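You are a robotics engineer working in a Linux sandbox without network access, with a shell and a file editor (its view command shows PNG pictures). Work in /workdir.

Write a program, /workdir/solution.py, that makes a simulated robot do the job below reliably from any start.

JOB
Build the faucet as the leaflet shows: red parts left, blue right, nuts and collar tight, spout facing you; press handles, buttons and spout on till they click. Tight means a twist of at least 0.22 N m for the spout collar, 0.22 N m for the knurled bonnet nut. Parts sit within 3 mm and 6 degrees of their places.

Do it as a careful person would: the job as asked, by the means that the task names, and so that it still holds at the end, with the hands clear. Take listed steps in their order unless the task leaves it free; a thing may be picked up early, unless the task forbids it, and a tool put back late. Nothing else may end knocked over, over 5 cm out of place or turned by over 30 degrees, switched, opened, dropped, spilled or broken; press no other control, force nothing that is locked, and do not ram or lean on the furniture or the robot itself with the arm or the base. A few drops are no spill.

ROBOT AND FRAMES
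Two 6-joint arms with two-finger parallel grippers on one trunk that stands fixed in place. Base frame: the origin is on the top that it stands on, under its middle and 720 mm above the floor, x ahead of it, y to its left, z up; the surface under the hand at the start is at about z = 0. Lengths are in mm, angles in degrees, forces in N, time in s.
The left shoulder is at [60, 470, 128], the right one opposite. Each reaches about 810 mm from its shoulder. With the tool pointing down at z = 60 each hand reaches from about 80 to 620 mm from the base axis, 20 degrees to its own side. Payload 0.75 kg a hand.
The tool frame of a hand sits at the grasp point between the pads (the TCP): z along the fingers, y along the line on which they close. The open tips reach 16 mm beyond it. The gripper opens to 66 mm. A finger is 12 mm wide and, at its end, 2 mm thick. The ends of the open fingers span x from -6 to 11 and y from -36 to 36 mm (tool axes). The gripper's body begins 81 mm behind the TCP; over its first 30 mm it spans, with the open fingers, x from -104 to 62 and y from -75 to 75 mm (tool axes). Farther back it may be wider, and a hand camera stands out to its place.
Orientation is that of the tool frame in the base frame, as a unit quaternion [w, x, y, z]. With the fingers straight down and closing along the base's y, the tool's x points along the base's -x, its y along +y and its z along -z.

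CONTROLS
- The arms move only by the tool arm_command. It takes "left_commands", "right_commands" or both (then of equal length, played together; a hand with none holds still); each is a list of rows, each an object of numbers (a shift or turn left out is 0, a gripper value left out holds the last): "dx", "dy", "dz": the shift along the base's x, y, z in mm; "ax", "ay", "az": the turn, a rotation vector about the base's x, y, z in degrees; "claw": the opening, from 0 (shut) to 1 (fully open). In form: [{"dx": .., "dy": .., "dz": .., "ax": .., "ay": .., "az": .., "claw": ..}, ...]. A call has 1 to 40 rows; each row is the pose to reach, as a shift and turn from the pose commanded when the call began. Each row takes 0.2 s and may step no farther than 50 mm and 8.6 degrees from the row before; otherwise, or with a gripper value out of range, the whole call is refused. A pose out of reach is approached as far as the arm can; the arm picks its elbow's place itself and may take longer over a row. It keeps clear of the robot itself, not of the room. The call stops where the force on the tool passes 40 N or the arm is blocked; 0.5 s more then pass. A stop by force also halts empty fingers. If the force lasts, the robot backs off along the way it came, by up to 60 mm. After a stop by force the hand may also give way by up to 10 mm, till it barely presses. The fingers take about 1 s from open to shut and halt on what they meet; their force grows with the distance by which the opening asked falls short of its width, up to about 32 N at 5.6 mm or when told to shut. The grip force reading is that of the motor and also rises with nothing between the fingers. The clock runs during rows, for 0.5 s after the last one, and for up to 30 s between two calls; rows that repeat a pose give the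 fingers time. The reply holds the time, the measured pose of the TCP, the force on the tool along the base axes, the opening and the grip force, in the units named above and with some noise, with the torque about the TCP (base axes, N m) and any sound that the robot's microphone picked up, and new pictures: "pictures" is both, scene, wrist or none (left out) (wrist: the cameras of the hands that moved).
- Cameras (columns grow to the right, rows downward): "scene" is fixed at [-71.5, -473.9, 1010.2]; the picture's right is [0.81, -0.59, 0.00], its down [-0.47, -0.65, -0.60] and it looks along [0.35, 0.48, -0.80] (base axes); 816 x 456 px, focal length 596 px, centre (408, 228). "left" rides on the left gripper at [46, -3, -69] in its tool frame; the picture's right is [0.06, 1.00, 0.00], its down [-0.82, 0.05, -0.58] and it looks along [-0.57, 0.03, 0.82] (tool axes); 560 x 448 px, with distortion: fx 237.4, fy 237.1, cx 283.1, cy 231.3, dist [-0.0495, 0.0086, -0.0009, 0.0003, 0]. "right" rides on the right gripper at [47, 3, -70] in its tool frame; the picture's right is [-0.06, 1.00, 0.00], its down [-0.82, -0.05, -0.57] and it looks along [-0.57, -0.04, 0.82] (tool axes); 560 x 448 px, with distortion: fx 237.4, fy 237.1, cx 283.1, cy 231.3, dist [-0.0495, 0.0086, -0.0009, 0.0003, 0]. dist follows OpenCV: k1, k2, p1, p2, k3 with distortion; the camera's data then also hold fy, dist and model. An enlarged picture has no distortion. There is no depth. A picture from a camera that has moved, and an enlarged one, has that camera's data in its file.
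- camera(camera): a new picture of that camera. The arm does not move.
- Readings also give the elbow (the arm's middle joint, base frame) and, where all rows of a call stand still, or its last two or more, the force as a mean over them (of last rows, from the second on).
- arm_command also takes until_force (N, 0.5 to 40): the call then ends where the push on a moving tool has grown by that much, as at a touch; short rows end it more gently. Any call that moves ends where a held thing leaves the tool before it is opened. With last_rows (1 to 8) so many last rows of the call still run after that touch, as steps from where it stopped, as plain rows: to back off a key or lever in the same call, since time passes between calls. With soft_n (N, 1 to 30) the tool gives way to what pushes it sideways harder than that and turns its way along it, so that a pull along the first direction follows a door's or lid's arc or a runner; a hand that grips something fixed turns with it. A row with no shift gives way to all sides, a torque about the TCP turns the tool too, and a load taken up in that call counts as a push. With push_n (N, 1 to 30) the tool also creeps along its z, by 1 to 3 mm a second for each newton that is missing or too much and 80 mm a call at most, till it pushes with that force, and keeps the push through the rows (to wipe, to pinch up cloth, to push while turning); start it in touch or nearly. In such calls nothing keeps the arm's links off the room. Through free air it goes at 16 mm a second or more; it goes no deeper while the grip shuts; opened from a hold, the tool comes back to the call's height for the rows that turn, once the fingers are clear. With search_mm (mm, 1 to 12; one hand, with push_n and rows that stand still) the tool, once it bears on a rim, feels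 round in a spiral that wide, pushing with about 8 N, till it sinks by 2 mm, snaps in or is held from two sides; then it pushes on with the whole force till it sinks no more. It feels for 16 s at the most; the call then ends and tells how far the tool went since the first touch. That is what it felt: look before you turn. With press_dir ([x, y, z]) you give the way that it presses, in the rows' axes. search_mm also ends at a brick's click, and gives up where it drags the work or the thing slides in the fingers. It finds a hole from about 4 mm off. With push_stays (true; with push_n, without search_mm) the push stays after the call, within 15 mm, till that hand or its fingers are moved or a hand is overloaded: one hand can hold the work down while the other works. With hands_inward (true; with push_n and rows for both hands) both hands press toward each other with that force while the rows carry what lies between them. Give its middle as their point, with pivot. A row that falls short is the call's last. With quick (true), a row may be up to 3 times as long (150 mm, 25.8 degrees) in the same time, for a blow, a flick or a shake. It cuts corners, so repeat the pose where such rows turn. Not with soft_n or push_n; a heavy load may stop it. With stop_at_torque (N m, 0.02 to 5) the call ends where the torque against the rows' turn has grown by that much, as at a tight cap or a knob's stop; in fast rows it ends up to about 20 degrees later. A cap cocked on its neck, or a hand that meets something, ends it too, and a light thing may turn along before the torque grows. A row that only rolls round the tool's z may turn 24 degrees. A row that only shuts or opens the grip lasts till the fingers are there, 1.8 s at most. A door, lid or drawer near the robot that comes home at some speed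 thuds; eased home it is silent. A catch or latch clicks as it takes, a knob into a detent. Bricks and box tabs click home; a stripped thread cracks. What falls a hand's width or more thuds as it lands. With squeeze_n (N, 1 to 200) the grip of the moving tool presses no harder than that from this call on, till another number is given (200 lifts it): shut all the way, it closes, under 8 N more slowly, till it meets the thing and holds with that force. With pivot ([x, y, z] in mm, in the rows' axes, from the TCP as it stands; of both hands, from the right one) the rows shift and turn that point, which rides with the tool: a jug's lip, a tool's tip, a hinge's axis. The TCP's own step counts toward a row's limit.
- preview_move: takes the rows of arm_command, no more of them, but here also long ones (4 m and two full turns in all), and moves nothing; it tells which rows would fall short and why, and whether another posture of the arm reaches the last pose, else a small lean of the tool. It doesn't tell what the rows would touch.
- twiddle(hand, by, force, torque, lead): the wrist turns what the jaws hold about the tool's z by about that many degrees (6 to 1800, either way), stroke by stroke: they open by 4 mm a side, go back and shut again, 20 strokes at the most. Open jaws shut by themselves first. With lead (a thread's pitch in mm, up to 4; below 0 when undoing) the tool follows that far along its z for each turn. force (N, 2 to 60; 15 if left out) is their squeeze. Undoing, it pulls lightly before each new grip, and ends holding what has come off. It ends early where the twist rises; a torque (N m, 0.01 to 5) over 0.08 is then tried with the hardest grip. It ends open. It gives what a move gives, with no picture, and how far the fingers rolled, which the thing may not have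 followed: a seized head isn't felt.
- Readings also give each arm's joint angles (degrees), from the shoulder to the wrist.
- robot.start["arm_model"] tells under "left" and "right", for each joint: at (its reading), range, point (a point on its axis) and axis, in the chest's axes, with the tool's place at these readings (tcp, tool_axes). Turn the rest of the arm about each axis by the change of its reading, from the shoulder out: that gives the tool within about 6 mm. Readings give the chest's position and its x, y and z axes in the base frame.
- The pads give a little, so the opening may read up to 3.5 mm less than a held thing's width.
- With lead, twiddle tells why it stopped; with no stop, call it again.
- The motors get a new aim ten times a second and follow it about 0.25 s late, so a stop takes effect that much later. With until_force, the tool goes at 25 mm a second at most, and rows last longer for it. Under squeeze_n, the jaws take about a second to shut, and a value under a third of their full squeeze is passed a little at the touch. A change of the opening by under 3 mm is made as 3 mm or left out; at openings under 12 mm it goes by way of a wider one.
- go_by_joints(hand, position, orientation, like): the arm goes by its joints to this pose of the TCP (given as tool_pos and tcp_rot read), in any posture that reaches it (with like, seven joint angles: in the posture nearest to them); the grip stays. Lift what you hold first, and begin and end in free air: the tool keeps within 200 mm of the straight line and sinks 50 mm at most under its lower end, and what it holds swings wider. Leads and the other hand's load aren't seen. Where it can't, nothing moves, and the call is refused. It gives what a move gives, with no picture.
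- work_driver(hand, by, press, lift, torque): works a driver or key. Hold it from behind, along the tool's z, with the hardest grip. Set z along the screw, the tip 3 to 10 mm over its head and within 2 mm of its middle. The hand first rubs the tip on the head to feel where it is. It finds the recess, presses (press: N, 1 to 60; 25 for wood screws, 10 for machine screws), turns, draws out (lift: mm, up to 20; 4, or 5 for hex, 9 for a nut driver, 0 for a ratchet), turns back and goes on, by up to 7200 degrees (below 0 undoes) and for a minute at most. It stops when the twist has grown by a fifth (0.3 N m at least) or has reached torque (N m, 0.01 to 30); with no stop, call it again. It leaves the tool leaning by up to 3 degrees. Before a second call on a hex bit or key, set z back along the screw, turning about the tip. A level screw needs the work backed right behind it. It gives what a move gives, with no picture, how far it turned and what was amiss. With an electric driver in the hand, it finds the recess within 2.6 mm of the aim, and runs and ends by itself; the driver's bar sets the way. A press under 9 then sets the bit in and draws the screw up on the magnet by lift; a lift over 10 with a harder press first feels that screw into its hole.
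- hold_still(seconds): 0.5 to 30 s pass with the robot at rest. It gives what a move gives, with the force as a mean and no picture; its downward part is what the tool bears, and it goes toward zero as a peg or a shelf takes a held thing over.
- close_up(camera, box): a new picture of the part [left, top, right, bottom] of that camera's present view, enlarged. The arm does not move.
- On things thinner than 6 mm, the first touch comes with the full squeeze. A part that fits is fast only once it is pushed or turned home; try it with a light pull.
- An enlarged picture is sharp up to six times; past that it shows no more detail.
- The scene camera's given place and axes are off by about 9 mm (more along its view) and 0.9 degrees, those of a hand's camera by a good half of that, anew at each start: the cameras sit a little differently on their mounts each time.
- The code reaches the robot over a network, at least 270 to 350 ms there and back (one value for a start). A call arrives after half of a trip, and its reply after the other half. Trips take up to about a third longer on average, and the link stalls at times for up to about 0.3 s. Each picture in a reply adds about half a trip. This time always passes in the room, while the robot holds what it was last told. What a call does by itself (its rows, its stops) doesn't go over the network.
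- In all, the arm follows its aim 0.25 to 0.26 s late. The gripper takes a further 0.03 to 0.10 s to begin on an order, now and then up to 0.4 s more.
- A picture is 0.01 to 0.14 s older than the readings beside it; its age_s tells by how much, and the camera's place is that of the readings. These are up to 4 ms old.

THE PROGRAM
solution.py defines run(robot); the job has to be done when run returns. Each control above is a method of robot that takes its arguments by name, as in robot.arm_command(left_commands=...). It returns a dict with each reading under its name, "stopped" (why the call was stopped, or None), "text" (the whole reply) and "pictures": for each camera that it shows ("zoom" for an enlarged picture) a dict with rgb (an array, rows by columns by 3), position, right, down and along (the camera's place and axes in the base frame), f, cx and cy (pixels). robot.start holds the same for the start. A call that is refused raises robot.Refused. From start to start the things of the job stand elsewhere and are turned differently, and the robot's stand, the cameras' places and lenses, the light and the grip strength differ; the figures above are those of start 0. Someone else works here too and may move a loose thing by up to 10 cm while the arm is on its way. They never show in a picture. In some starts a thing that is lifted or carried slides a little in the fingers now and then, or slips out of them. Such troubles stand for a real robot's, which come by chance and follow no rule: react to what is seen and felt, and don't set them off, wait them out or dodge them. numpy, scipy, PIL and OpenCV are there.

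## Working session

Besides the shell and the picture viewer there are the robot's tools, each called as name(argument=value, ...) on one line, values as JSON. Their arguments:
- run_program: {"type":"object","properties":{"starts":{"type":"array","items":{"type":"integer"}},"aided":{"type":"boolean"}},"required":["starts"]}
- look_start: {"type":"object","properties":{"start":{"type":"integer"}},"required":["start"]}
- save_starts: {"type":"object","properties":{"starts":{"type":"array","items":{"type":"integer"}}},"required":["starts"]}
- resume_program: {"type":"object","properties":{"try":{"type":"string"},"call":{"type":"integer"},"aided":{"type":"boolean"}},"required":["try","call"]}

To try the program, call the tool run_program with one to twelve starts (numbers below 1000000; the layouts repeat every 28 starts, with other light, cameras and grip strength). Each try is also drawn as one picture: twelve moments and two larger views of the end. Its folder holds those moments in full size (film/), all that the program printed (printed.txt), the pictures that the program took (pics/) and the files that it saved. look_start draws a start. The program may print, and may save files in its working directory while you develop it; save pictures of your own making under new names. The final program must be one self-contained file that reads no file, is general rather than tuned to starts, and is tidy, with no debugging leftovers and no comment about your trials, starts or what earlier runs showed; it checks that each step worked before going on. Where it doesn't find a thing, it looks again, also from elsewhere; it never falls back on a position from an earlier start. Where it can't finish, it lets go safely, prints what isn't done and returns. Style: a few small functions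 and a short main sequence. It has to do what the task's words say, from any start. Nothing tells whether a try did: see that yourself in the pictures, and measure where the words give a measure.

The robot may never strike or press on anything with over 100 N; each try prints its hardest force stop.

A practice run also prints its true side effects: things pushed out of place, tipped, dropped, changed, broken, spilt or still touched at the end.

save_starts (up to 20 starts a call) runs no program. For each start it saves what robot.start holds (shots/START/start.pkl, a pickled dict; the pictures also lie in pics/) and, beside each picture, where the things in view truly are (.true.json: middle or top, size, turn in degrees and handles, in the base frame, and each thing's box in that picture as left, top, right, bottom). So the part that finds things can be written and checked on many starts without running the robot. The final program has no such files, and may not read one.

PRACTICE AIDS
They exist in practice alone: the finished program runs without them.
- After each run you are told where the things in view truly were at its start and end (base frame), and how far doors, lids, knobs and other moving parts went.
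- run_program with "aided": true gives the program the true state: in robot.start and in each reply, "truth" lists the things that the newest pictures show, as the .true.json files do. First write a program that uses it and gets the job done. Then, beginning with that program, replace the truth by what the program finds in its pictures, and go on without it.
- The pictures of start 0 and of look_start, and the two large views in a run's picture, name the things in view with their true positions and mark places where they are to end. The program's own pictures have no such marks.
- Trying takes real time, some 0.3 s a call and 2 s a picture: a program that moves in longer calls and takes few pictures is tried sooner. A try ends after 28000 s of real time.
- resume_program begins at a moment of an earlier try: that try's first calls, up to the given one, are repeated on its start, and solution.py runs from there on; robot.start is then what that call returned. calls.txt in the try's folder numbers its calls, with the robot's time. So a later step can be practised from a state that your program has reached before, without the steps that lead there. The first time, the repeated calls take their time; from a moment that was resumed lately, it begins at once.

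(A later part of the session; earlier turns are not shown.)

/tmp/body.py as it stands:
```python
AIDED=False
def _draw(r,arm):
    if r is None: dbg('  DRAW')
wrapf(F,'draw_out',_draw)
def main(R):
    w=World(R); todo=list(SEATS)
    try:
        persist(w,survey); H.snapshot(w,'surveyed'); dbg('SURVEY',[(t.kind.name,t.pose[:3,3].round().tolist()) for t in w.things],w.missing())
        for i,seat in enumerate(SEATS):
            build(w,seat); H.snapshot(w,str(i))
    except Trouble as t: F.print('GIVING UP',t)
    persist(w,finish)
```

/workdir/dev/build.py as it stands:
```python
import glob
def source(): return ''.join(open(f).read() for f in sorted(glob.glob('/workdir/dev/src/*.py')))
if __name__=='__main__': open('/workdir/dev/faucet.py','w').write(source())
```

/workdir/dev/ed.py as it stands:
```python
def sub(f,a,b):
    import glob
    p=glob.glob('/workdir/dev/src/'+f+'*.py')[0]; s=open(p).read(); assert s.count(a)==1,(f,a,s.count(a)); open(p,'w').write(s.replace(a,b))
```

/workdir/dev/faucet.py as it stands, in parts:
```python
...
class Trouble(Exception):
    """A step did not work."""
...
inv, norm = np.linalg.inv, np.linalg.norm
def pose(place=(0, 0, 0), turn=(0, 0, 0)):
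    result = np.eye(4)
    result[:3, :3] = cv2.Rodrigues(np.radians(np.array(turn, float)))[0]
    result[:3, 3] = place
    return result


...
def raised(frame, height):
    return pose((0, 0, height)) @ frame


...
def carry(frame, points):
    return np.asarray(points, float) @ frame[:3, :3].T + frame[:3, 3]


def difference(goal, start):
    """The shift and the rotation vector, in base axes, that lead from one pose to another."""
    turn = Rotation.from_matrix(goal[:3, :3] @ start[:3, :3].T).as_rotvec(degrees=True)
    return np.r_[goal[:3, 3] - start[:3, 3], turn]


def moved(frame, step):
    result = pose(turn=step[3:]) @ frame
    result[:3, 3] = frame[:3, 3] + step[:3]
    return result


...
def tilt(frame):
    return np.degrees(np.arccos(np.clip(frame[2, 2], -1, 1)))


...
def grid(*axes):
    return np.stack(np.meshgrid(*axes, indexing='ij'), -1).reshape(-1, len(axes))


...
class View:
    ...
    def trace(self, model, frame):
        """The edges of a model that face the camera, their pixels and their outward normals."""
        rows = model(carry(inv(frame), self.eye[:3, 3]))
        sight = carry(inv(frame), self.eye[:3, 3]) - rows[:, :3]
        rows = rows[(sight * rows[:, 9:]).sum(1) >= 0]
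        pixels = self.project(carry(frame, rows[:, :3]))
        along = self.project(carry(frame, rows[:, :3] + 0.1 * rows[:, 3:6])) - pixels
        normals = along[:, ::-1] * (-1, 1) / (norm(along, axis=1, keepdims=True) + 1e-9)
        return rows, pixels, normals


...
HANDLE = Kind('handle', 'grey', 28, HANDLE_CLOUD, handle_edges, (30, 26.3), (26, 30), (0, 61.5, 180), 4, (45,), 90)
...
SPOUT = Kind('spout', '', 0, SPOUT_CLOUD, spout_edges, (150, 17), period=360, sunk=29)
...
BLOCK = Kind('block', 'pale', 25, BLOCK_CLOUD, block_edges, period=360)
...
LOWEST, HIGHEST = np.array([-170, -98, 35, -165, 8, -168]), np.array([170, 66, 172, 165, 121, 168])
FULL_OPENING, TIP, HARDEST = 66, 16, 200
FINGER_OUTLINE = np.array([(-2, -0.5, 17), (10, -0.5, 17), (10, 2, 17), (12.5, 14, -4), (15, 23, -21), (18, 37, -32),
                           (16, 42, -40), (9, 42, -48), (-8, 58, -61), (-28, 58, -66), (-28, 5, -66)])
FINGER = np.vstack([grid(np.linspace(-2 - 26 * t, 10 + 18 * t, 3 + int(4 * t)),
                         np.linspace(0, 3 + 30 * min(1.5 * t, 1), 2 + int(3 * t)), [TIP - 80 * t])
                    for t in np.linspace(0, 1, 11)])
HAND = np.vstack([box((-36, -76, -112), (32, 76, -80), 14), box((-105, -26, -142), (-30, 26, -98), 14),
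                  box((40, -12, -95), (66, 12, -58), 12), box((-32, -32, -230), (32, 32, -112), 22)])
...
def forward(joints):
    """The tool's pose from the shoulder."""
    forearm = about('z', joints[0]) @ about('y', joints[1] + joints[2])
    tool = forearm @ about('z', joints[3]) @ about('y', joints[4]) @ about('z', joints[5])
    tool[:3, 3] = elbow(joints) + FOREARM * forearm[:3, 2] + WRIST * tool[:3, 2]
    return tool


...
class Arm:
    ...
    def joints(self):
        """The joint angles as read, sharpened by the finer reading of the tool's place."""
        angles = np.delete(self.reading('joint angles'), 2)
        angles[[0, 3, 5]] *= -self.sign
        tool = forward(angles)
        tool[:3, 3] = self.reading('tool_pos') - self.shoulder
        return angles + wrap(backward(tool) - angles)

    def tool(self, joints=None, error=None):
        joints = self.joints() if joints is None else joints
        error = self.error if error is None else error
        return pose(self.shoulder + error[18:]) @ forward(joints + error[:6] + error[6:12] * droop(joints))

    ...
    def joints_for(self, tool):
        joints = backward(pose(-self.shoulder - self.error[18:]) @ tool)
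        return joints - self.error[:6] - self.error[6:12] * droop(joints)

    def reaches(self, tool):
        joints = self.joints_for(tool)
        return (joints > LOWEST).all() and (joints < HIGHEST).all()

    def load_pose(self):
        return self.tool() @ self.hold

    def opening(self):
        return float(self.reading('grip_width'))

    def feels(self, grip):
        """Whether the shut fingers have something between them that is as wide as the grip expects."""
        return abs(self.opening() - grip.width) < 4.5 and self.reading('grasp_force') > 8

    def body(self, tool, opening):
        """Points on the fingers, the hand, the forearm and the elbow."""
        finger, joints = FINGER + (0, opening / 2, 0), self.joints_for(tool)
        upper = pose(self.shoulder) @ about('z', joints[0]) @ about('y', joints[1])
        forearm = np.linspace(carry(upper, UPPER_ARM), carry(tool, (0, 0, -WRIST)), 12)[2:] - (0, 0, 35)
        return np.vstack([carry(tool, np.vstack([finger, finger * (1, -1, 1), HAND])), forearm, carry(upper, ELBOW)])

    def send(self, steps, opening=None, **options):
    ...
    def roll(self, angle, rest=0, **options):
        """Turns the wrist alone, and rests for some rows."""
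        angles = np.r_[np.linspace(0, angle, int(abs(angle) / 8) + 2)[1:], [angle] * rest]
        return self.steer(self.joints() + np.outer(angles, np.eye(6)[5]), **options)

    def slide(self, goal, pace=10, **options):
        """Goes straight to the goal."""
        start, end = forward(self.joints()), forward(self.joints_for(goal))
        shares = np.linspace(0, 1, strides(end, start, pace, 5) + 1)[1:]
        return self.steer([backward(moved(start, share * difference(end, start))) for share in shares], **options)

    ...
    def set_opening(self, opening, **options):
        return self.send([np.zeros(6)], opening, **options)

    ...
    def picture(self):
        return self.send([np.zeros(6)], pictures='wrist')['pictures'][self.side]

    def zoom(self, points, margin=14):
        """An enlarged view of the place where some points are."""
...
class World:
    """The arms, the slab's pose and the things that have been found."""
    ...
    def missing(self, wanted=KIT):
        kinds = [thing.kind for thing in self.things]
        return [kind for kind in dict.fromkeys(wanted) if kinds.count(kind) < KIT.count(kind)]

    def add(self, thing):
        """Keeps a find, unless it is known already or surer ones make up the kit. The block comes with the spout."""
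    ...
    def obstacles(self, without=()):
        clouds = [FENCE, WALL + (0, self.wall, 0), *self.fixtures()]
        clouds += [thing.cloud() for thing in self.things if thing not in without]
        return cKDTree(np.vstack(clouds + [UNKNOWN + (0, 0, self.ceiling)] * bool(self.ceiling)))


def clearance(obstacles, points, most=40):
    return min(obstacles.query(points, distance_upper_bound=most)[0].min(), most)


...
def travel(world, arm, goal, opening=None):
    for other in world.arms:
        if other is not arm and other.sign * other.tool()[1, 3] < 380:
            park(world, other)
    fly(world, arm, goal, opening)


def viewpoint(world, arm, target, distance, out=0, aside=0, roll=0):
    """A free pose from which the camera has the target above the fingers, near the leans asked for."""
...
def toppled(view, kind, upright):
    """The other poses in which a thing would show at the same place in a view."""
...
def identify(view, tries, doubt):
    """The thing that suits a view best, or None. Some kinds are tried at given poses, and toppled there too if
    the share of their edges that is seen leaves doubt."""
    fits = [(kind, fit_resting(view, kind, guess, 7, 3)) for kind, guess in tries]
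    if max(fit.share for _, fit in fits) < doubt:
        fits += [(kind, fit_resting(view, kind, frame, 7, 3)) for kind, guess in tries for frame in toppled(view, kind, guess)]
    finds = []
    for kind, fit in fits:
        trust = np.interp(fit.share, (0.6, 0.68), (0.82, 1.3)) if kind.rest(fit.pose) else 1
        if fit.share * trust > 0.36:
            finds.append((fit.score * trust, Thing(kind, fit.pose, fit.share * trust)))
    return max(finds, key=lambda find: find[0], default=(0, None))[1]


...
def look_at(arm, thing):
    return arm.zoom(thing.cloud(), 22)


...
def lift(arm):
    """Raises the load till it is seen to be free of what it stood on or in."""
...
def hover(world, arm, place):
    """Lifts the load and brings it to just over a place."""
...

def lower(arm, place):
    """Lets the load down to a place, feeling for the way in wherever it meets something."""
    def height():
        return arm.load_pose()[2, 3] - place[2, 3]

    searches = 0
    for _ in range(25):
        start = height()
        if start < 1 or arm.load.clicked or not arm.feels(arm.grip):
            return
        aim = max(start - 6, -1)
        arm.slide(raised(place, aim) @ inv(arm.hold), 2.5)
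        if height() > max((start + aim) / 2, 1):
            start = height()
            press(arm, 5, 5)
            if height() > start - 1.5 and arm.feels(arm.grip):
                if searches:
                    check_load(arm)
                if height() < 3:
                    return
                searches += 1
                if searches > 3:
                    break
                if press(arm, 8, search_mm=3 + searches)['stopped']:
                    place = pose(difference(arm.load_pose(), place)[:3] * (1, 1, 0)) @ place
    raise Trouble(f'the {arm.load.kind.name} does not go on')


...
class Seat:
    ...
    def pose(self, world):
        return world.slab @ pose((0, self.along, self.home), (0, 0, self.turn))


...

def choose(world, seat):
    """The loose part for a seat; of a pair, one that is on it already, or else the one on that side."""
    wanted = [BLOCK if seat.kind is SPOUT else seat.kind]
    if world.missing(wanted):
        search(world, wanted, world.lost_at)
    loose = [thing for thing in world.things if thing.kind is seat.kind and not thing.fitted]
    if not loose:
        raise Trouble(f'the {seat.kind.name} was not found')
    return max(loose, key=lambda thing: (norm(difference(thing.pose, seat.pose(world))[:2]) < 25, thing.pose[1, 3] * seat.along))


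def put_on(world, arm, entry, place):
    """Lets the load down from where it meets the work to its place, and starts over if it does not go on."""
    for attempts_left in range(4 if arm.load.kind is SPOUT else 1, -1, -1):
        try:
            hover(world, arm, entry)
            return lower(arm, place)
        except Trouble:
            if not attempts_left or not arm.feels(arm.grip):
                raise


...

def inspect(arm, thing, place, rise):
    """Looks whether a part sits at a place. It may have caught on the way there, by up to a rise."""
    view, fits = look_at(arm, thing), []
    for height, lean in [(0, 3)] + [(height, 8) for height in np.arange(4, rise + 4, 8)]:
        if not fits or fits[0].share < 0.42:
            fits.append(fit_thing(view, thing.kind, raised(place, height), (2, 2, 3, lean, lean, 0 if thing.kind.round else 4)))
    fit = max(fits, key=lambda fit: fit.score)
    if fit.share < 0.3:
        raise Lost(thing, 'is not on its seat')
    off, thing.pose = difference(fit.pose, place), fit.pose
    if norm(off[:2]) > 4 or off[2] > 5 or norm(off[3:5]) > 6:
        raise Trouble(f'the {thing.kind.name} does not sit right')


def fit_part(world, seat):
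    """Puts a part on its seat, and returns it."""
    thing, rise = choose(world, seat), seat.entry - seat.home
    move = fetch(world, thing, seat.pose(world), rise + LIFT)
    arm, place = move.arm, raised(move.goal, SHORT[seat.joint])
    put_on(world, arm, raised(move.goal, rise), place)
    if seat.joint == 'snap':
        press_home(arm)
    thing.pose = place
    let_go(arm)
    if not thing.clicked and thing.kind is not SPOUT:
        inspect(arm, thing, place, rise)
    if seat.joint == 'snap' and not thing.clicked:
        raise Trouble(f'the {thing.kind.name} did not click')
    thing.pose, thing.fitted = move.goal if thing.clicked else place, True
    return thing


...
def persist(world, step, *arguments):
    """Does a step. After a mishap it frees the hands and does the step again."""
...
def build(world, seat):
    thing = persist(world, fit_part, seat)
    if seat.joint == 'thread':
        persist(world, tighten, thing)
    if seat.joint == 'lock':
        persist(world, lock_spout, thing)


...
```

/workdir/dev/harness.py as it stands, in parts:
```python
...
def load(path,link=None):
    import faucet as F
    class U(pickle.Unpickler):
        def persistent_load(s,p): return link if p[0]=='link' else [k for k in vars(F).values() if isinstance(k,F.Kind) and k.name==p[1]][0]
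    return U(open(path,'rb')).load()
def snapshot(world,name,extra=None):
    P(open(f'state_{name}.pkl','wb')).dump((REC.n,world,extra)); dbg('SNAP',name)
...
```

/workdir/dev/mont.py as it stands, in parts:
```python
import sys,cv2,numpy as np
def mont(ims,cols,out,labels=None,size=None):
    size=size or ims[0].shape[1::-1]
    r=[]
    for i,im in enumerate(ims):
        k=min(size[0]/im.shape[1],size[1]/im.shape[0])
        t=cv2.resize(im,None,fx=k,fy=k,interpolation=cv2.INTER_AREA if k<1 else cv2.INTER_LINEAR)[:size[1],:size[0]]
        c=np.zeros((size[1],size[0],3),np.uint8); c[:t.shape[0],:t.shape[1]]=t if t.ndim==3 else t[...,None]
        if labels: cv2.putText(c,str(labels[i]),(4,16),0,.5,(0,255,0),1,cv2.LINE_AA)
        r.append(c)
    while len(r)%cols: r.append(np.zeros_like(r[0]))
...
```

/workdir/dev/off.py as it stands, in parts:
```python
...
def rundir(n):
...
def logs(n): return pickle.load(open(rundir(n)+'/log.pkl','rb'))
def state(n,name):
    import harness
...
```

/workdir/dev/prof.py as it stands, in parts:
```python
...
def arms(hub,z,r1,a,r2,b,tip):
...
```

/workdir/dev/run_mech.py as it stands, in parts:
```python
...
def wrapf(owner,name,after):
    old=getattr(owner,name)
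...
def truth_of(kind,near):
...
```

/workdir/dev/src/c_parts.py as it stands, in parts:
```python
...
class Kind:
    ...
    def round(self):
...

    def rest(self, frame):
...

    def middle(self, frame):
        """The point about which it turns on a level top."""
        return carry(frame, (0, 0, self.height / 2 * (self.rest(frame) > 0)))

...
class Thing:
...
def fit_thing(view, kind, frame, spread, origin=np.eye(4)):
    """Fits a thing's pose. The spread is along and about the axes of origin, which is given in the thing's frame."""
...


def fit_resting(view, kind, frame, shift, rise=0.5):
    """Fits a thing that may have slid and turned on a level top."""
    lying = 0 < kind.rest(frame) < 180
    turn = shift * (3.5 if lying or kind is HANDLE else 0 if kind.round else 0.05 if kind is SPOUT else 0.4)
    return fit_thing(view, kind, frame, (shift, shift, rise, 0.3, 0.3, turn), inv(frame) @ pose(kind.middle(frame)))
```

```bash
cd /workdir; for r in 038_start56 038_start58 041_start108 041_start96; do echo == $r; dev/lg $r 'LOWER from' 'LOWER|press|slide|load|STOP' 400 | awk '{print} /LOWER to/{exit}' | grep -B2 -A3 -E 'search|STOP' | head -16; done
```

```text
== 038_start56
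[108] slide [ 1.65 0.67 -6.01] miss [-1.67 -0.78 5.75 -0.59 -0.19 0.2 ] F [-1.5 -1. 16.9]
[109] press 5 2s went [ 0. 0.3 0.01 0.09 0.04 -0.3 ] open 55.4 gf 32.9 F [-2.5 2.6 8.5]
[110] STOP arm_command stopped in row 3 (left hand): it sank and bears again, or is held from two sides; the commanded pose is now the measured one
[110] press 8 {'search_mm': 4} 12s went [ 3.13 -0.46 -37.86 0.55 2.05 0.02] open 55.4 gf 32.9 F [-2.2 2.9 -1.4] {'w': [3.2, -0.5, -37.9]}
[110] LOWER to [ 0.81 -0.92 0.56 0.04 1.9 -0.06] 
== 038_start58
[105] slide [ 1.17 -0.12 -5.99] miss [-1.15 0.23 5.93 -0.35 -0.22 0.18] F [ 0.4 -0.2 13.2]
[106] press 5 2s went [ 0.01 -0.1 -0.01 -0.09 -0.04 -0.2 ] open 55.3 gf 33.1 F [ 0.6 -1.8 8.4]
[107] STOP arm_command stopped in row 3 (left hand): it sank and bears again, or is held from two sides; the commanded pose is now the measured one
[107] press 8 {'search_mm': 4} 8s went [ 2.49 -0.81 -23.82 0.03 0.21 -0.36] open 55.3 gf 33.2 F [-2.6 7.2 -2.4] {'w': [2.6, -0.8, -23.9]}
[108] slide [ 0.03 -0.14 -6.02] miss [ 0.06 0.14 6.02 -0.41 -0.04 -0.38] F [-0.8 -1. 6.5]
[109] press 5 2s went [-0.11 -0. -0.09 0.09 0.04 -0.01] open 55.3 gf 32.4 F [0. 0.1 8. ]
[110] load deck plate change [ 1.98 -0.27 -0.88 0.06 6.75 -0.04] vs nominal [ 1.79 0.05 -1. 0.17 6.91 -0.04] open 55.3 gf 32.4 F [0. 0.1 8. ]
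[111] STOP arm_command stopped in row 3 (left hand): it sank and bears again, or is held from two sides; the commanded pose is now the measured one
[111] press 8 {'search_mm': 5} 12s went [ -1.17 1.58 -14.65 -1.23 -0.44 0.81] open 55.3 gf 33.0 F [-2.3 4.5 -1.9] {'w': [-1.4, 1.7, -14.7]}
[111] LOWER to [-0.02 2.39 0.65 5.2 -0.3 0.51] 
== 041_start108
[131] slide [-2.26 -0.87 -5.97] miss [ 2.21 0.5 6.12 -0.59 -0.23 0.21] F [ 2.1 -0.8 5.7]
[132] press 5 2s went [-0. 0.01 -0.01 0.04 -0.09 -0.02] open 55.4 gf 25.7 F [ 3.8 -4.5 8. ]
[133] STOP arm_command stopped in row 3 (left hand): it sank and bears again, or is held from two sides; the commanded pose is now the measured one
[133] press 8 {'search_mm': 4} 13s went [ -2.43 0.47 -39.84 -0.74 -1. -0.14] open 55.4 gf 25.7 F [-2. 4.1 0.2] {'w': [-2.8, 0.6, -39.8]}
[134] slide [ 0.38 -0.36 -2.09] miss [-0.23 -1.18 5.98 -0.78 -0.53 0.06] F [-6.4 14.3 -2.3]
[135] press 5 2s went [ 0.98 -0.24 -4.44 -0.1 0.37 0.15] open 55.4 gf 25.8 F [-1.6 4.8 10.5]
[135] LOWER to [ 0.96 -1.05 0.64 -0.88 -0.16 0.21] 
== 041_start96
[140] press 5 2s went [-1.38 0.41 -2.36 -0.42 0.27 -0.1 ] open 55.2 gf 32.5 F [1.2 1. 3.1]
[141] slide [ 0.3 -0.05 -5.99] miss [-0.56 -0.41 -0.72 -0.09 -0.06 0.03] F [1.1 0.6 4.2]
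[142] STOP arm_command stopped in row 3 (right hand): the held thing left the tool; the commanded pose is now the measured one
[142] slide [ 0.56 0.41 -5.99] miss [-0.33 0.53 0.52 0.01 0.09 0.16] F [-3.1 -5.2 -6.2]
[142] LOWER to [-0.35 0.53 24.33 0.01 0.09 0.16] 
```

```bash
cd /workdir; dev/lg 041_start108 '^\[61[0-9]' 'LOWER|press|slide|load|STOP|PRINT|PLAN|TOOK' 46
```

```text
[615] slide [ -0.13 1.78 -29.5 ] miss [-0.4 -0.08 0.2 0.13 -0.03 -0.04] F [-1.1 -1.3 3.7]
[616] slide [ 0.42 0.21 -5.2 ] miss [ 0.54 -0.22 -0.28 0.21 0.03 -0.06] F [-0.2 -1.7 5.5]
[617] TOOK dome open 48.0 gf 26.5 F [-0.9 1.2 0.6] [-75. -15. 152. 3. 45. 33.]
[618] slide [ 0. 0. 28.] miss [ 1.02 0.25 0.95 -0.47 -0.15 -0.12] F [ 0.4 -1.1 -7.3]
[619] load dome change [ 0.28 0.21 -2.42 -0.07 -1.37 -0. ] vs nominal [-0.52 0.04 -3.92 -0.09 -1.6 -0.03] open 48.0 gf 25.0 F [ 0.4 -1.1 -7.3]
[621] load dome change [ 0.03 0.02 0. -0.04 0.05 -0. ] vs nominal [-0.49 0.06 -3.92 -0.13 -1.55 -0.03] open 48.0 gf 26.3 F [-6.7 15. -4.8]
[624] LOWER from [ 0.3 0.59 58.48 0.03 0.07 -0.28] [-65. 35. 55. 3. 91. 28.]
[625] slide [-0.3 -0.58 -6. ] miss [-0.57 0.33 -1.89 -0.01 0.15 0.11] F [ 9.5 -18.7 1.1]
[626] slide [ 0.57 -0.33 -6. ] miss [-0.24 -0.4 0.92 0.04 0.29 0.21] F [ 0.6 -1.1 2.9]
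[627] slide [ 0.24 0.4 -6. ] miss [-0.03 -0.02 1.18 -0.1 0.11 -0.2 ] F [ 7.2 -15.9 0.7]
[628] slide [ 0.03 0.02 -6.01] miss [ 0.91 -0.52 -1.46 0.02 -0.38 -0.06] F [ 1.1 -2.4 4.4]
[629] slide [-0.91 0.52 -6. ] miss [-0.48 0.01 0.25 0.03 0.05 0.38] F [ 0.9 -2.2 3.4]
[630] slide [ 0.48 -0.01 -6. ] miss [-1.64 -0.64 0.25 0.17 0.46 -0. ] F [ 0.5 -0.1 7. ]
[631] slide [ 1.64 0.64 -5.99] miss [-1.1 -1.32 4.54 -0.73 -0.2 0.27] F [ 3.1 -6.7 14. ]
[632] press 5 2s went [-0. 0.1 -0. -0. 0.01 -0.4 ] open 48.0 gf 25.8 F [ 0.7 -3.1 4.7]
[633] STOP arm_command stopped in row 3 (left hand): it sank and bears again, or is held from two sides; the commanded pose is now the measured one
[633] press 8 {'search_mm': 4} 5s went [ 1.67 0.62 -14.47 0.32 0.26 0.2 ] open 48.0 gf 26.2 F [ 1.9 -4.9 3.1] {'w': [1.6, 0.7, -14.7]}
[634] slide [-0.02 -0.12 -6.02] miss [ 0.13 0.13 6.01 -0.46 -0.06 0.15] F [-2.8 3.5 6.8]
[635] press 5 2s went [ 0.1 0. 0. -0. -0. -0. ] open 48.0 gf 26.0 F [-1.1 1.2 9.5]
[636] load dome change [ 0.57 0.03 -0.48 -0.68 3.67 -0.02] vs nominal [ 0.07 0.09 -4.4 -0.81 2.12 -0.04] open 48.0 gf 26.0 F [-1.1 1.2 9.5]
[637] press 8 {'search_mm': 5} 18s went [ 0.19 -1.67 -4.85 -0.87 -0.74 -0.18] open 47.9 gf 25.4 F [ 7.1 -14.2 10.3] {'w': [0.2, -1.9, -4.6]}
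[638] slide [-0.26 2. -2.21] miss [-1.52 -0.46 2.99 -0.39 -0.22 0.32] F [ 10.9 -21.3 -2.9]
[639] press 5 2s went [-0.02 0.31 -0.1 -1.24 -0.42 0.21] open 47.9 gf 25.9 F [ 5. -10.9 7.3]
[640] load dome change [ 3.12 -0.04 -4.3 -0.29 2.96 -0.02] vs nominal [ 3.19 0.05 -8.7 -1.11 5.08 -0.05] open 47.9 gf 25.9 F [ 5. -10.9 7.3]
[641] press 8 {'search_mm': 6} 18s went [ 1.95 -2.78 -0.18 -0.26 0.05 2.79] open 47.9 gf 25.6 F [-5.3 9.5 5.5] {'w': [1.8, -2.6, 0.1]}
[642] slide [-0.37 0.26 -5.9 ] miss [0.62 0.04 6.28 0.28 0.15 2.07] F [-1.5 0.8 17.9]
[643] press 5 2s went [-0.21 0.5 0.3 0.07 -0.05 -1.2 ] open 47.9 gf 25.7 F [-1.9 2.7 6.9]
[644] load dome change [ 0.07 0.11 -0.21 -0.2 -0.36 0.02] vs nominal [ 3.27 0.16 -8.91 -1.31 4.72 -0.04] open 47.9 gf 25.7 F [-1.9 2.7 6.9]
[645] slide [ 0. 0. 77.5] miss [ 1.14 2.12 -17.08 1.64 0.75 -0.14] F [ 0.4 -1.9 -6.5]
[646] load dome change [-0.03 0.02 0.03 -0.01 -0.12 0. ] vs nominal [ 3.24 0.19 -8.88 -1.33 4.61 -0.04] open 47.9 gf 25.2 F [ 0.4 -1.9 -6.5]
[647] slide [ 0. 0. 16.93] miss [ 0.62 -0.65 3.56 -0.45 -0.23 -0.18] F [-0.6 1.4 -5.2]
[648] load dome change [-0.05 -0.03 0.03 0.06 -0.06 -0. ] vs nominal [ 3.18 0.16 -8.84 -1.27 4.54 -0.04] open 47.9 gf 25.0 F [-0.6 1.4 -5.2]
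[650] load dome change [ 0.04 -0.04 -0.03 0.11 0.05 -0.01] vs nominal [ 3.23 0.12 -8.87 -1.16 4.6 -0.04] open 47.9 gf 25.2 F [ 9.2 -16.5 2.2]
[656] LOWER from [ 0.76 0.52 57.44 0.08 0.44 0.27] [-64. 32. 63. -1. 82. 30.]
[657] slide [-0.88 -0.5 -5.99] miss [-0.79 0.19 -0.49 0.14 -0.07 0.31] F [ 1.7 -3.3 3.2]
[658] slide [ 0.79 -0.19 -5.99] miss [-1.22 -0.46 -0.57 -0.18 0.05 -0.18] F [ 0.2 -3.4 3. ]
[659] slide [ 1.22 0.46 -6.02] miss [ 0.89 0.84 -0.45 0.4 -0.22 -0.22] F [-0.8 4.8 0.8]
[660] slide [-0.89 -0.84 -5.96] miss [ 0.47 0.1 0.99 -0.08 -0.12 0.2 ] F [ 0.3 -1.3 2.8]
[661] slide [-0.47 -0.1 -6.01] miss [-0.36 -0.44 -0.07 -0.34 -0.04 0.4 ] F [ 1.8 -2. 3.8]
[662] slide [ 0.36 0.44 -6.03] miss [-1.53 -0.11 0.79 -0.17 0.44 -0.1 ] F [ 0.5 -2.8 3.3]
[663] slide [ 1.53 0.11 -6.02] miss [ 0.2 -0. -0.35 0.24 0.1 -0.06] F [ 0.5 -1.9 3.2]
[664] slide [-0.2 0. -5.98] miss [ 0.38 0.37 -2.05 0.12 -0.1 0.01] F [ 1. -3.7 2.6]
[665] slide [-0.38 -0.37 -5.99] miss [ 0.51 -0.24 5.12 -0.06 0.03 0.17] F [ 2. -4.3 12.6]
[666] press 5 2s went [-0. 0. 0.1 -0. 0. -0. ] open 47.9 gf 24.9 F [-0.5 0.6 6.2]
[667] press 8 {'search_mm': 4} 18s went [ 0.43 -1.09 0.3 -0.2 0.15 3.5 ] open 47.2 gf 23.6 F [-6. 10.5 4.6] {'w': [0.4, -1.2, 0.1]}
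[668] slide [-0.94 1.33 -6.02] miss [ 0.84 -1.23 5.84 -0.35 0.06 1.2 ] F [-3.6 5. 14. ]
```

```bash
cd /workdir; grep -B3 -A2 "force" runs/041_start108/dbg.txt | cut -c1-170 | head -12; cat > /tmp/t.py <<'E'
from off import *
import re
class L:
    pass
for r in ('41:106','41:108'):
    w=state(r,'surveyed'); LG=logs(r); txt=open(rundir(r)+'/dbg.txt').read()
    ns=[int(x) for x in re.findall(r'\[(\d+) \d+s\] PRINT Trying again: the hand does not',txt)]+[int(x) for x in re.findall(r'\[(\d+) \d+s\]   TOOK \w+ cartridge',txt)]
    for n in ns:
        rep=[l for l in LG if l[0]==n][0]; side='left' if 'left_commands' in rep[2] else 'right'
        arm=[a for a in w.arms if a.side==side][0]; arm.link=L(); arm.link.readings=rep[3]
        T=arm.tool(); P=arm.body(T,arm.opening()); d=norm(P-np.r_[arm.shoulder[:2],20],axis=1)
        print(r,n,side,T[:3,3],arm.joints().round(),'berth %.0f'%d.min(),carry(inv(T),P[d.argmin()]),'op',arm.opening(), re.findall(r'[^\n]*(?:short|clear|itself)[^\n]*',rep[3]['text'])[:1])
E
dev/py /tmp/t.py
```

```text
[680 1611s]    load dome change [-0.04  0.01 -0.03  0.03  0.32 -0.01] vs nominal [ 4.61  0.01 -9.5  -1.12  8.4  -0.08] open 46.8 gf 23.0 F [ 0.4 -2.3 -5.8] M [-0.23 -0.06
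[682 1616s]     measure v 124 dome [1.5 0.7 2.  0.2 2.  0. ] share 0.69 70 moved [ 0.02  0.   -0.09  0.17 -0.05 -0.  ]
[682 1616s]    load dome change [ 0.02  0.02  0.08 -0.    0.18 -0.  ] vs nominal [ 4.63  0.03 -9.41 -1.12  8.58 -0.09] open 46.8 gf 23.2 F [-0.5 -2.3  3.4] M [ 0.17  0.04
[685 1622s]   STOP arm_command stopped in row 3 (left hand): the force on the tool passed its limit at 42 N (the readings are from after the stop); the commanded pose is 
[686 1627s]    press 2 {} 6s went [-0.01 -0.    0.1   0.09  0.04 -0.  ] open 46.6 gf 22.7 F [-1.7  1.4  2.2] M [-0.2  -0.12  0.1 ] {}
[687 1633s]    press 2 {} 6s went [-0.    0.01 -0.01  0.02 -0.06 -0.08] open 46.6 gf 22.4 F [-0.6  1.7  2.1] M [-0.2  -0.16  0.09] {}
41:106 242 right [ 171.33 -551.83   78.91] [-36. -38. 152.  -1.  66.  26.] berth 129 [ 10.   -20.45  16.  ] op 34.9 ["right hand out of reach, approached as far as the arm can: row 2 (row 2: the arm would meet the robot's body; short by 4.0 mm and 0.0 degrees)"]
41:106 255 right [ 173.59 -549.6    74.71] [-36. -38. 153.   0.  64. -20.] berth 129 [11.8  24.95  8.  ] op 34.9 ["right hand out of reach, approached as far as the arm can: row 2 (row 2: the arm would meet the robot's body; short by 3.0 mm and 0.0 degrees)"]
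41:106 268 right [ 172.7  -552.38   73.51] [-35. -36. 152.  -1.  64.  26.] berth 129 [ 11.8  -24.95   8.  ] op 34.9 ["right hand out of reach, approached as far as the arm can: row 2 (row 2: the arm would meet the robot's body; short by 4.0 mm and 0.0 degrees)"]
41:106 281 right [ 174.   -550.17   72.21] [-35. -37. 153.  -0.  64. -19.] berth 129 [11.8  24.95  8.  ] op 34.9 ["right hand out of reach, approached as far as the arm can: row 3 (row 3: the arm would meet the robot's body; short by 3.0 mm and 0.0 degrees)"]
41:106 294 right [ 172.59 -552.11   75.7 ] [-36. -37. 152.   0.  65.  25.] berth 129 [ 11.8  -24.95   8.  ] op 34.9 ["right hand out of reach, approached as far as the arm can: row 2 (row 2: the arm would meet the robot's body; short by 3.0 mm and 0.0 degrees)"]
41:106 307 right [ 173.6  -550.67   72.51] [-35. -37. 153.  -0.  64. -19.] berth 129 [11.8  24.95  8.  ] op 34.9 ["right hand out of reach, approached as far as the arm can: row 3 (row 3: the arm would meet the robot's body; short by 4.0 mm and 0.0 degrees)"]
41:106 321 right [ 174.93 -552.35   57.45] [-34. -12. 143.  -1.  74.  -1.] berth 128 [10.   8.3 16. ] op 10.6 []
41:106 353 right [ 225.3  -605.3    60.42] [-39. -18. 143.   0.  55.   7.] berth 176 [ 66. -12. -58.] op 10.4 []
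41:108 346 right [ 188.9  -511.98  103.83] [-19. -41. 149.  -1.  73.  31.] berth 136 [ 10.   -20.85  16.  ] op 35.7 ["right hand out of reach, approached as far as the arm can: row 2 (row 2: the arm would meet the robot's body; short by 4.0 mm and 0.0 degrees)"]
41:108 277 right [ 287.59 -549.49   60.95] [-20. -20. 146.   0.  43.  -2.] berth 183 [ 66.  12. -58.] op 10.7 []
41:108 360 right [ 190.38 -520.45   59.25] [-19. -24. 149.  -3.  68.   0.] berth 129 [10.    8.35 16.  ] op 10.7 []
```

```bash
cd /workdir; cat > /tmp/t.py <<'E'
from off import *
import re,os
B=[];G=[]
for d in sorted(glob.glob('/workdir/runs/0[34]*')):
    if not os.path.exists(d+'/log.pkl'): continue
    for n,name,kw,r in pickle.load(open(d+'/log.pkl','rb')):
        for s,sg in(('left',1),('right',-1)):
            if s+'_commands' in kw and s+'_tool_pos' in r:
                p=np.array(r[s+'_tool_pos'])-(60,470*sg,0)
                if norm(p[:2])>230: continue
                T=np.eye(4); T[:3,:3]=Rotation.from_quat(np.roll(r[s+'_tcp_rot'],-1)).as_matrix(); T[:3,3]=p
                (B if "meet the robot" in r['text'] else G).append((d[-12:],n,T,r[s+'_grip_width']))
def m(T,op):
    f=FINGER+(0,op/2,0); P=carry(T,np.vstack([f,f*(1,-1,1),HAND])); out=[]
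    for z in (20,60,128): dd=norm(P-(0,0,z),axis=1); out.append(dd.min())
    return np.array(out)
for d,n,T,op in B: print(d,n,T[:3,3].round(),'tilt %.0f'%(180-tilt(T)),m(T,op).round())
A=np.array([m(T,op) for _,_,T,op in G]); print(len(A),np.sort(A,0)[:12].round().T)
pickle.dump((B,G),open('/workdir/out/berth.pkl','wb'))
E
dev/py /tmp/t.py | tail -42
```

```text
/040_start80 387 [123. -45. 103.] tilt 1 [131. 114.  79.]
041_start106 241 [111. -81.  80.] tilt 0 [128. 107.  75.]
041_start106 242 [110. -81.  79.] tilt 0 [128. 107.  75.]
041_start106 254 [112. -79.  76.] tilt 1 [129. 102.  71.]
041_start106 255 [113. -79.  75.] tilt 1 [129. 101.  71.]
041_start106 267 [112. -81.  75.] tilt 1 [128. 106.  77.]
041_start106 268 [112. -81.  74.] tilt 1 [127. 105.  76.]
041_start106 280 [113. -79.  75.] tilt 0 [128. 102.  72.]
041_start106 281 [113. -79.  72.] tilt 0 [128. 101.  73.]
041_start106 293 [112. -81.  77.] tilt 0 [128. 106.  76.]
041_start106 294 [112. -81.  76.] tilt 0 [128. 106.  76.]
041_start106 306 [113. -80.  74.] tilt 0 [129. 103.  73.]
041_start106 307 [113. -80.  73.] tilt 0 [128. 102.  73.]
041_start108 307 [126. -44. 102.] tilt 1 [133. 116.  82.]
041_start108 308 [125. -44. 102.] tilt 1 [132. 116.  82.]
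041_start108 310 [125. -45. 103.] tilt 1 [133. 116.  82.]
041_start108 311 [125. -46. 103.] tilt 1 [133. 116.  81.]
041_start108 313 [125. -45. 102.] tilt 1 [133. 116.  81.]
041_start108 314 [125. -45. 102.] tilt 1 [133. 116.  81.]
041_start108 317 [124. -45. 103.] tilt 1 [132. 116.  81.]
041_start108 318 [124. -45. 103.] tilt 1 [132. 116.  80.]
041_start108 320 [125. -45. 103.] tilt 1 [133. 116.  81.]
041_start108 321 [125. -45. 103.] tilt 1 [132. 116.  81.]
041_start108 323 [124. -44. 104.] tilt 1 [132. 115.  80.]
041_start108 324 [124. -44. 103.] tilt 1 [132. 115.  80.]
041_start108 327 [124. -44. 104.] tilt 1 [132. 116.  81.]
041_start108 328 [124. -44. 104.] tilt 1 [132. 116.  81.]
041_start108 330 [125. -44. 103.] tilt 0 [132. 116.  80.]
041_start108 331 [125. -44. 103.] tilt 0 [132. 116.  80.]
041_start108 333 [124. -45. 103.] tilt 1 [132. 115.  81.]
041_start108 334 [124. -45. 103.] tilt 1 [132. 115.  81.]
041_start108 337 [124. -43. 104.] tilt 1 [132. 115.  80.]
041_start108 338 [124. -43. 103.] tilt 1 [131. 115.  80.]
041_start108 340 [123. -45. 103.] tilt 1 [132. 115.  79.]
041_start108 341 [123. -45. 103.] tilt 1 [132. 115.  79.]
041_start108 343 [123. -44. 104.] tilt 1 [131. 114.  79.]
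041_start108 344 [123. -44. 103.] tilt 1 [131. 114.  79.]
041_start108 345 [123. -44. 103.] tilt 1 [131. 114.  79.]
041_start108 346 [123. -44. 103.] tilt 1 [131. 114.  79.]
2772 [[107. 108. 110. 110. 110. 113. 113. 113. 114. 114. 114. 114.]
 [ 88.  88.  90.  91.  91.  92.  92.  92.  92.  92.  92.  92.]
 [ 68.  68.  70.  71.  72.  73.  73.  73.  74.  75.  75.  75.]]
```

```bash
cd /workdir; cat > /tmp/t.py <<'E'
from off import *
B,G=pickle.load(open('/workdir/out/berth.pkl','rb'))
def m(T): return [norm(carry(T,(0,0,-60))-(0,0,128)), norm(carry(T,(0,0,0))-(0,0,20)), norm(carry(T,(0,0,-60))-(0,0,20))]
seen=set()
for d,n,T,op in B:
    if (d,n//25) not in seen: seen.add((d,n//25)); print(d,n,T[:3,3].round(),'tilt %.0f'%(180-tilt(T)),np.round(m(T)),op)
A=np.array([m(T) for _,_,T,op in G]); print(np.sort(A,0)[[0,1,2,4,8,16,32,64]].round().T)
for i in np.argsort(A[:,0])[:14:2]: print(G[i][:2],G[i][2][:3,3].round(),'tilt %.0f'%(180-tilt(G[i][2])),A[i].round())
E
dev/py /tmp/t.py
```

```text
s/032_start7 795 [102. 112.  38.] tilt 3 [155. 153. 170.] 44.3
s/032_start7 818 [101. 113.  40.] tilt 4 [154. 153. 171.] 44.0
s/032_start7 835 [102. 113.  38.] tilt 3 [155. 153. 171.] 44.0
s/032_start7 855 [102. 113.  39.] tilt 4 [154. 153. 171.] 44.6
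s/032_start7 875 [101. 114.  41.] tilt 4 [153. 154. 171.] 44.6
s/032_start7 909 [102. 113.  40.] tilt 3 [154. 153. 171.] 44.6
/040_start80 348 [125. -45. 102.] tilt 1 [139. 157. 196.] 35.7
/040_start80 351 [125. -45. 102.] tilt 1 [138. 157. 195.] 35.7
/040_start80 375 [124. -44. 103.] tilt 1 [137. 156. 195.] 35.7
041_start106 241 [111. -81.  80.] tilt 0 [138. 149. 182.] 34.9
041_start106 254 [112. -79.  76.] tilt 1 [137. 148. 179.] 34.9
041_start106 280 [113. -79.  75.] tilt 0 [138. 148. 179.] 34.9
041_start106 306 [113. -80.  74.] tilt 0 [139. 149. 180.] 34.9
041_start108 307 [126. -44. 102.] tilt 1 [138. 157. 196.] 35.7
041_start108 327 [124. -44. 104.] tilt 1 [137. 157. 196.] 35.7
[[135. 136. 137. 138. 138. 140. 141. 143.]
 [135. 135. 135. 136. 137. 140. 144. 151.]
 [160. 161. 163. 168. 169. 170. 172. 177.]]
('041_start108', 347) [123. -44. 103.] tilt 1 [135. 154. 194.]
('041_start106', 256) [113. -78.  75.] tilt 1 [137. 148. 179.]
('041_start106', 283) [113. -79.  80.] tilt 0 [138. 150. 183.]
('041_start106', 308) [113. -80.  73.] tilt 0 [138. 148. 178.]
('041_start106', 295) [112. -81.  76.] tilt 0 [138. 149. 180.]
('041_start106', 269) [112. -81.  74.] tilt 1 [139. 148. 179.]
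('041_start106', 252) [113. -79.  89.] tilt 1 [139. 154. 189.]
```

```bash
cd /workdir; python3 - <<'E'
import sys; sys.path.insert(0,'dev')
from ed import sub
sub('d','''        joints = self.joints_for(tool)
        return (joints > LOWEST).all() and (joints < HIGHEST).all()''','''        joints = self.joints_for(tool)
        return (joints > LOWEST).all() and (joints < HIGHEST).all() and norm(carry(forward(joints), PALM)) > BERTH''')
sub('d','''FULL_OPENING, TIP, HARDEST = 66, 16, 200
''','''PALM, BERTH = (0, 0, -60), 144      # the robot keeps this point of the hand so far from the shoulder
FULL_OPENING, TIP, HARDEST = 66, 16, 200
''')
sub('b','''        sight = carry(inv(frame), self.eye[:3, 3]) - rows[:, :3]
        rows = rows[(sight * rows[:, 9:]).sum(1) >= 0]
''','''        facing = ((carry(inv(frame), self.eye[:3, 3]) - rows[:, :3]) * rows[:, 9:]).sum(1) >= 0
        rows = rows[facing] if facing.any() else rows
''')
sub('i','''def lower(arm, place):
    """Lets the load down to a place, feeling for the way in wherever it meets something."""''','''def lower(arm, place, short=3):
    """Lets the load down to a place, or a little short of it, feeling for the way in wherever it meets something."""''')
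sub('i','''                if height() < 3:
                    return
                searches += 1
                if searches > 3:
''','''                if height() < short:
                    return
                searches += 1
                if searches > 3 or tilt(arm.load_pose()) > 9:
''')
sub('j','''def put_on(world, arm, entry, place):
    """Lets the load down from where it meets the work to its place, and starts over if it does not go on."""
    for attempts_left in range(4 if arm.load.kind is SPOUT else 1, -1, -1):
        try:
            hover(world, arm, entry)
            return lower(arm, place)
        except Trouble:
            if not attempts_left or not arm.feels(arm.grip):
                raise
''','''def put_on(world, arm, entry, place, short):
    """Lets the load down from where it meets the work to its place. If it catches, that side of it swings up,
    and it is brought on again a little farther to that side."""
    for attempts_left in range(4 if arm.load.kind is SPOUT else 2, -1, -1):
        try:
            hover(world, arm, entry)
            return lower(arm, place, short)
        except Trouble:
            if not attempts_left or not arm.feels(arm.grip):
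                raise
            shift = pose(np.clip(arm.load_pose()[:3, 2] * (-8, -8, 0), -1.5, 1.5))
            entry, place = shift @ entry, shift @ place
''')
sub('j','''    put_on(world, arm, raised(move.goal, rise), place)
''','''    put_on(world, arm, raised(move.goal, rise), place, 8 if seat.joint == 'loose' else 3)
''')
sub('j','''def inspect(arm, thing, place, rise):
    """Looks whether a part sits at a place. It may have caught on the way there, by up to a rise."""
    view, fits = look_at(arm, thing), []
    for height, lean in [(0, 3)] + [(height, 8) for height in np.arange(4, rise + 4, 8)]:
        if not fits or fits[0].share < 0.42:
            fits.append(fit_thing(view, thing.kind, raised(place, height), (2, 2, 3, lean, lean, 0 if thing.kind.round else 4)))
    fit = max(fits, key=lambda fit: fit.score)
    if fit.share < 0.3:''','''def inspect(arm, thing, place, rise):
    """Looks whether a part sits at a place."""
    fit = sight_on_seat(arm, thing.kind, place, rise)
    if fit.share < 0.3:''')
sub('j','''def choose(world, seat):
    """The loose part for a seat; of a pair, one that is on it already, or else the one on that side."""
    wanted = [BLOCK if seat.kind is SPOUT else seat.kind]
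    if world.missing(wanted):
''','''def sight_on_seat(arm, kind, place, rise):
    """Fits a part to a new picture of its place. It may have caught on the way there, by up to a rise."""
    view, spin = arm.zoom(carry(place, kind.cloud), 22 + rise / 2), {15: 0, 90: 25, 360: 4}[kind.period]
    fits = [fit_thing(view, kind, place, (2, 2, 3, 3, 3, spin))]
    for height in np.arange(4, rise + 4, 8) if fits[0].share < 0.42 else ():
        fits.append(fit_thing(view, kind, raised(place, height), (2, 2, 3, 8, 8, spin)))
    return max(fits, key=lambda fit: fit.score)


def choose(world, seat):
    """The loose part for a seat; of a pair, one that is on it already, or else the one on that side."""
    wanted, place = [BLOCK if seat.kind is SPOUT else seat.kind], seat.pose(world)
    if world.missing(wanted) and world.lost_at is not None and norm(world.lost_at[:2] - place[:2, 3]) < 60:
        arm = world.arms[int(place[1, 3] < 0)]
        travel(world, arm, viewpoint(world, arm, place[:3, 3], 200, 10), FULL_OPENING)
        fit = sight_on_seat(arm, seat.kind, place, seat.entry - seat.home)
        if fit.share > 0.45:
            world.add(Thing(seat.kind, fit.pose))
    if world.missing(wanted):
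''')
sub('j','''(norm(difference(thing.pose, seat.pose(world))[:2]) < 25,''','''(norm(difference(thing.pose, place)[:2]) < 25,''')
sub('c','''    lying = 0 < kind.rest(frame) < 180
    turn = shift * (3.5 if lying or kind is HANDLE else 0 if kind.round else 0.05 if kind is SPOUT else 0.4)
    return fit_thing(view, kind, frame, (shift, shift, rise, 0.3, 0.3, turn), inv(frame) @ pose(kind.middle(frame)))''',
'''    lying = 0 < kind.rest(frame) < 180
    turn = shift * (3.5 if lying or kind is HANDLE else 0 if kind.round else 0.05 if kind is SPOUT else 0.4)
    spread = (shift, shift, shift / 2, shift, shift, shift) if kind.leans(frame) else (shift, shift, rise, 0.3, 0.3, turn)
    return fit_thing(view, kind, frame, spread, inv(frame) @ pose(kind.middle(frame)))''')
sub('c','''    def middle(self, frame):''','''    def leans(self, frame):
        """Whether it must be leaning on something."""
        return abs(tilt(frame) - self.rest(frame)) > 6

    def middle(self, frame):''')
sub('g','''    """The thing that suits a view best, or None. Some kinds are tried at given poses, and toppled there too if
    the share of their edges that is seen leaves doubt."""
    fits = [(kind, fit_resting(view, kind, guess, 7, 3)) for kind, guess in tries]
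    if max(fit.share for _, fit in fits) < doubt:
        fits += [(kind, fit_resting(view, kind, frame, 7, 3)) for kind, guess in tries for frame in toppled(view, kind, guess)]
''','''    """The thing that suits a view best, or None. Some kinds are tried at given poses. If the share of their
    edges that is seen leaves doubt, they are tried toppled there too, and at last leaning."""
    fits = [(kind, fit_resting(view, kind, guess, 7, 3)) for kind, guess in tries]
    if max(fit.share for _, fit in fits) < doubt:
        fits += [(kind, fit_resting(view, kind, frame, 7, 3)) for kind, guess in tries for frame in toppled(view, kind, guess)]
    if max(fit.share for _, fit in fits) < min(doubt, 0.45):
        fits += [(kind, fit_thing(view, kind, fit.pose, (4, 4, 4, 16, 16, 16), pose((0, 0, kind.height / 2))))
                 for kind, fit in sorted(fits, key=lambda find: -find[1].score)[:10] if kind.waist]
''')
sub('g','''(0.82, 1.3)) if kind.rest(fit.pose) else 1''','''(0.82, 1.3)) if tilt(fit.pose) > 6 else 1''')
E
python3 dev/build.py; grep -n "fit_resting\|sight_on_seat" dev/src/*.py | cut -c1-150
```

```text
dev/src/c_parts.py:167:def fit_resting(view, kind, frame, shift, rise=0.5):
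dev/src/g_find.py:100:    fits = [(kind, fit_resting(view, kind, guess, 7, 3)) for kind, guess in tries]
dev/src/g_find.py:102:        fits += [(kind, fit_resting(view, kind, frame, 7, 3)) for kind, guess in tries for frame in toppled(view, kind, guess)]
dev/src/i_handle.py:30:        fit = fit_resting(look_at(arm, thing), thing.kind, thing.pose, shift)
dev/src/j_build.py:34:def sight_on_seat(arm, kind, place, rise):
dev/src/j_build.py:49:        fit = sight_on_seat(arm, seat.kind, place, seat.entry - seat.home)
dev/src/j_build.py:83:    fit = sight_on_seat(arm, thing.kind, place, rise)
```

```bash
cd /workdir; cat > dev/body_drop.py <<'E'
import os
AIDED=True
START=int(os.getcwd().split('start')[-1]) if 'start' in os.getcwd() else 0
rng=np.random.default_rng(START); DROP=[0]
def _draw(r,arm):
    if r is None: dbg('  DRAW')
wrapf(F,'draw_out',_draw)
_hover=F.hover
def hover2(w,s,place):
    if DROP[0]:
        DROP[0]=0; F.lift(s); a=rng.random()*6.3; k=s.load.kind; up=rng.choice([rng.random()*86,86])
        turn=rng.random()*(8 if k in(SPOUT,PLATE) else 50)*min(1,up/60)
        goal=moved(s.tool(),np.r_[0,0,up,turn*np.cos(a),turn*np.sin(a),0])
        s.slide(goal if s.reaches(goal) and clearance(w.obstacles([s.load]),s.body(goal,66))>15 else raised(s.tool(),up),20)
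        at=s.load_pose()[:3,3]; s.set_opening(66); s.send([np.zeros(6)]*12); s.set_opening(0)
        tr=truth_of(k,at); dbg('DROPPED',k.name,'turn %.0f'%turn,at,'truth',tr)
        if k is SPOUT:
            s.load=None; s.grip=None; s.set_opening(66); s.slide(raised(s.tool(),40)); H.snapshot(w,'spoutdrop')
            for out,roll in ((10,0),(0,70)):
                F.travel(w,s,F.viewpoint(w,s,np.array(tr[0],float),330,out,0,roll)); H.TAG[0]='spoutlying'; s.view(s.picture()); s.zoom(np.array(tr[0])+grid((-120,120),(-120,120),[0]))
            raise SystemError
        raise Trouble('dropped on purpose')
    return _hover(w,s,place)
F.hover=hover2
def main(R):
    w=World(R)
    try:
        persist(w,survey); H.snapshot(w,'surveyed')
        for i,seat in enumerate(SEATS):
            DROP[0]=seat.kind is SPOUT or rng.random()<(0.8 if seat.kind is HANDLE else 0.55)
            build(w,seat); H.snapshot(w,str(i)); dbg('DONE',seat.kind.name)
    except Trouble as t: F.print('GIVING UP',t)
    except SystemError: return
    persist(w,finish)
E
cp dev/body_drop.py /tmp/body.py; dev/mk
```

```text
(no output)
```

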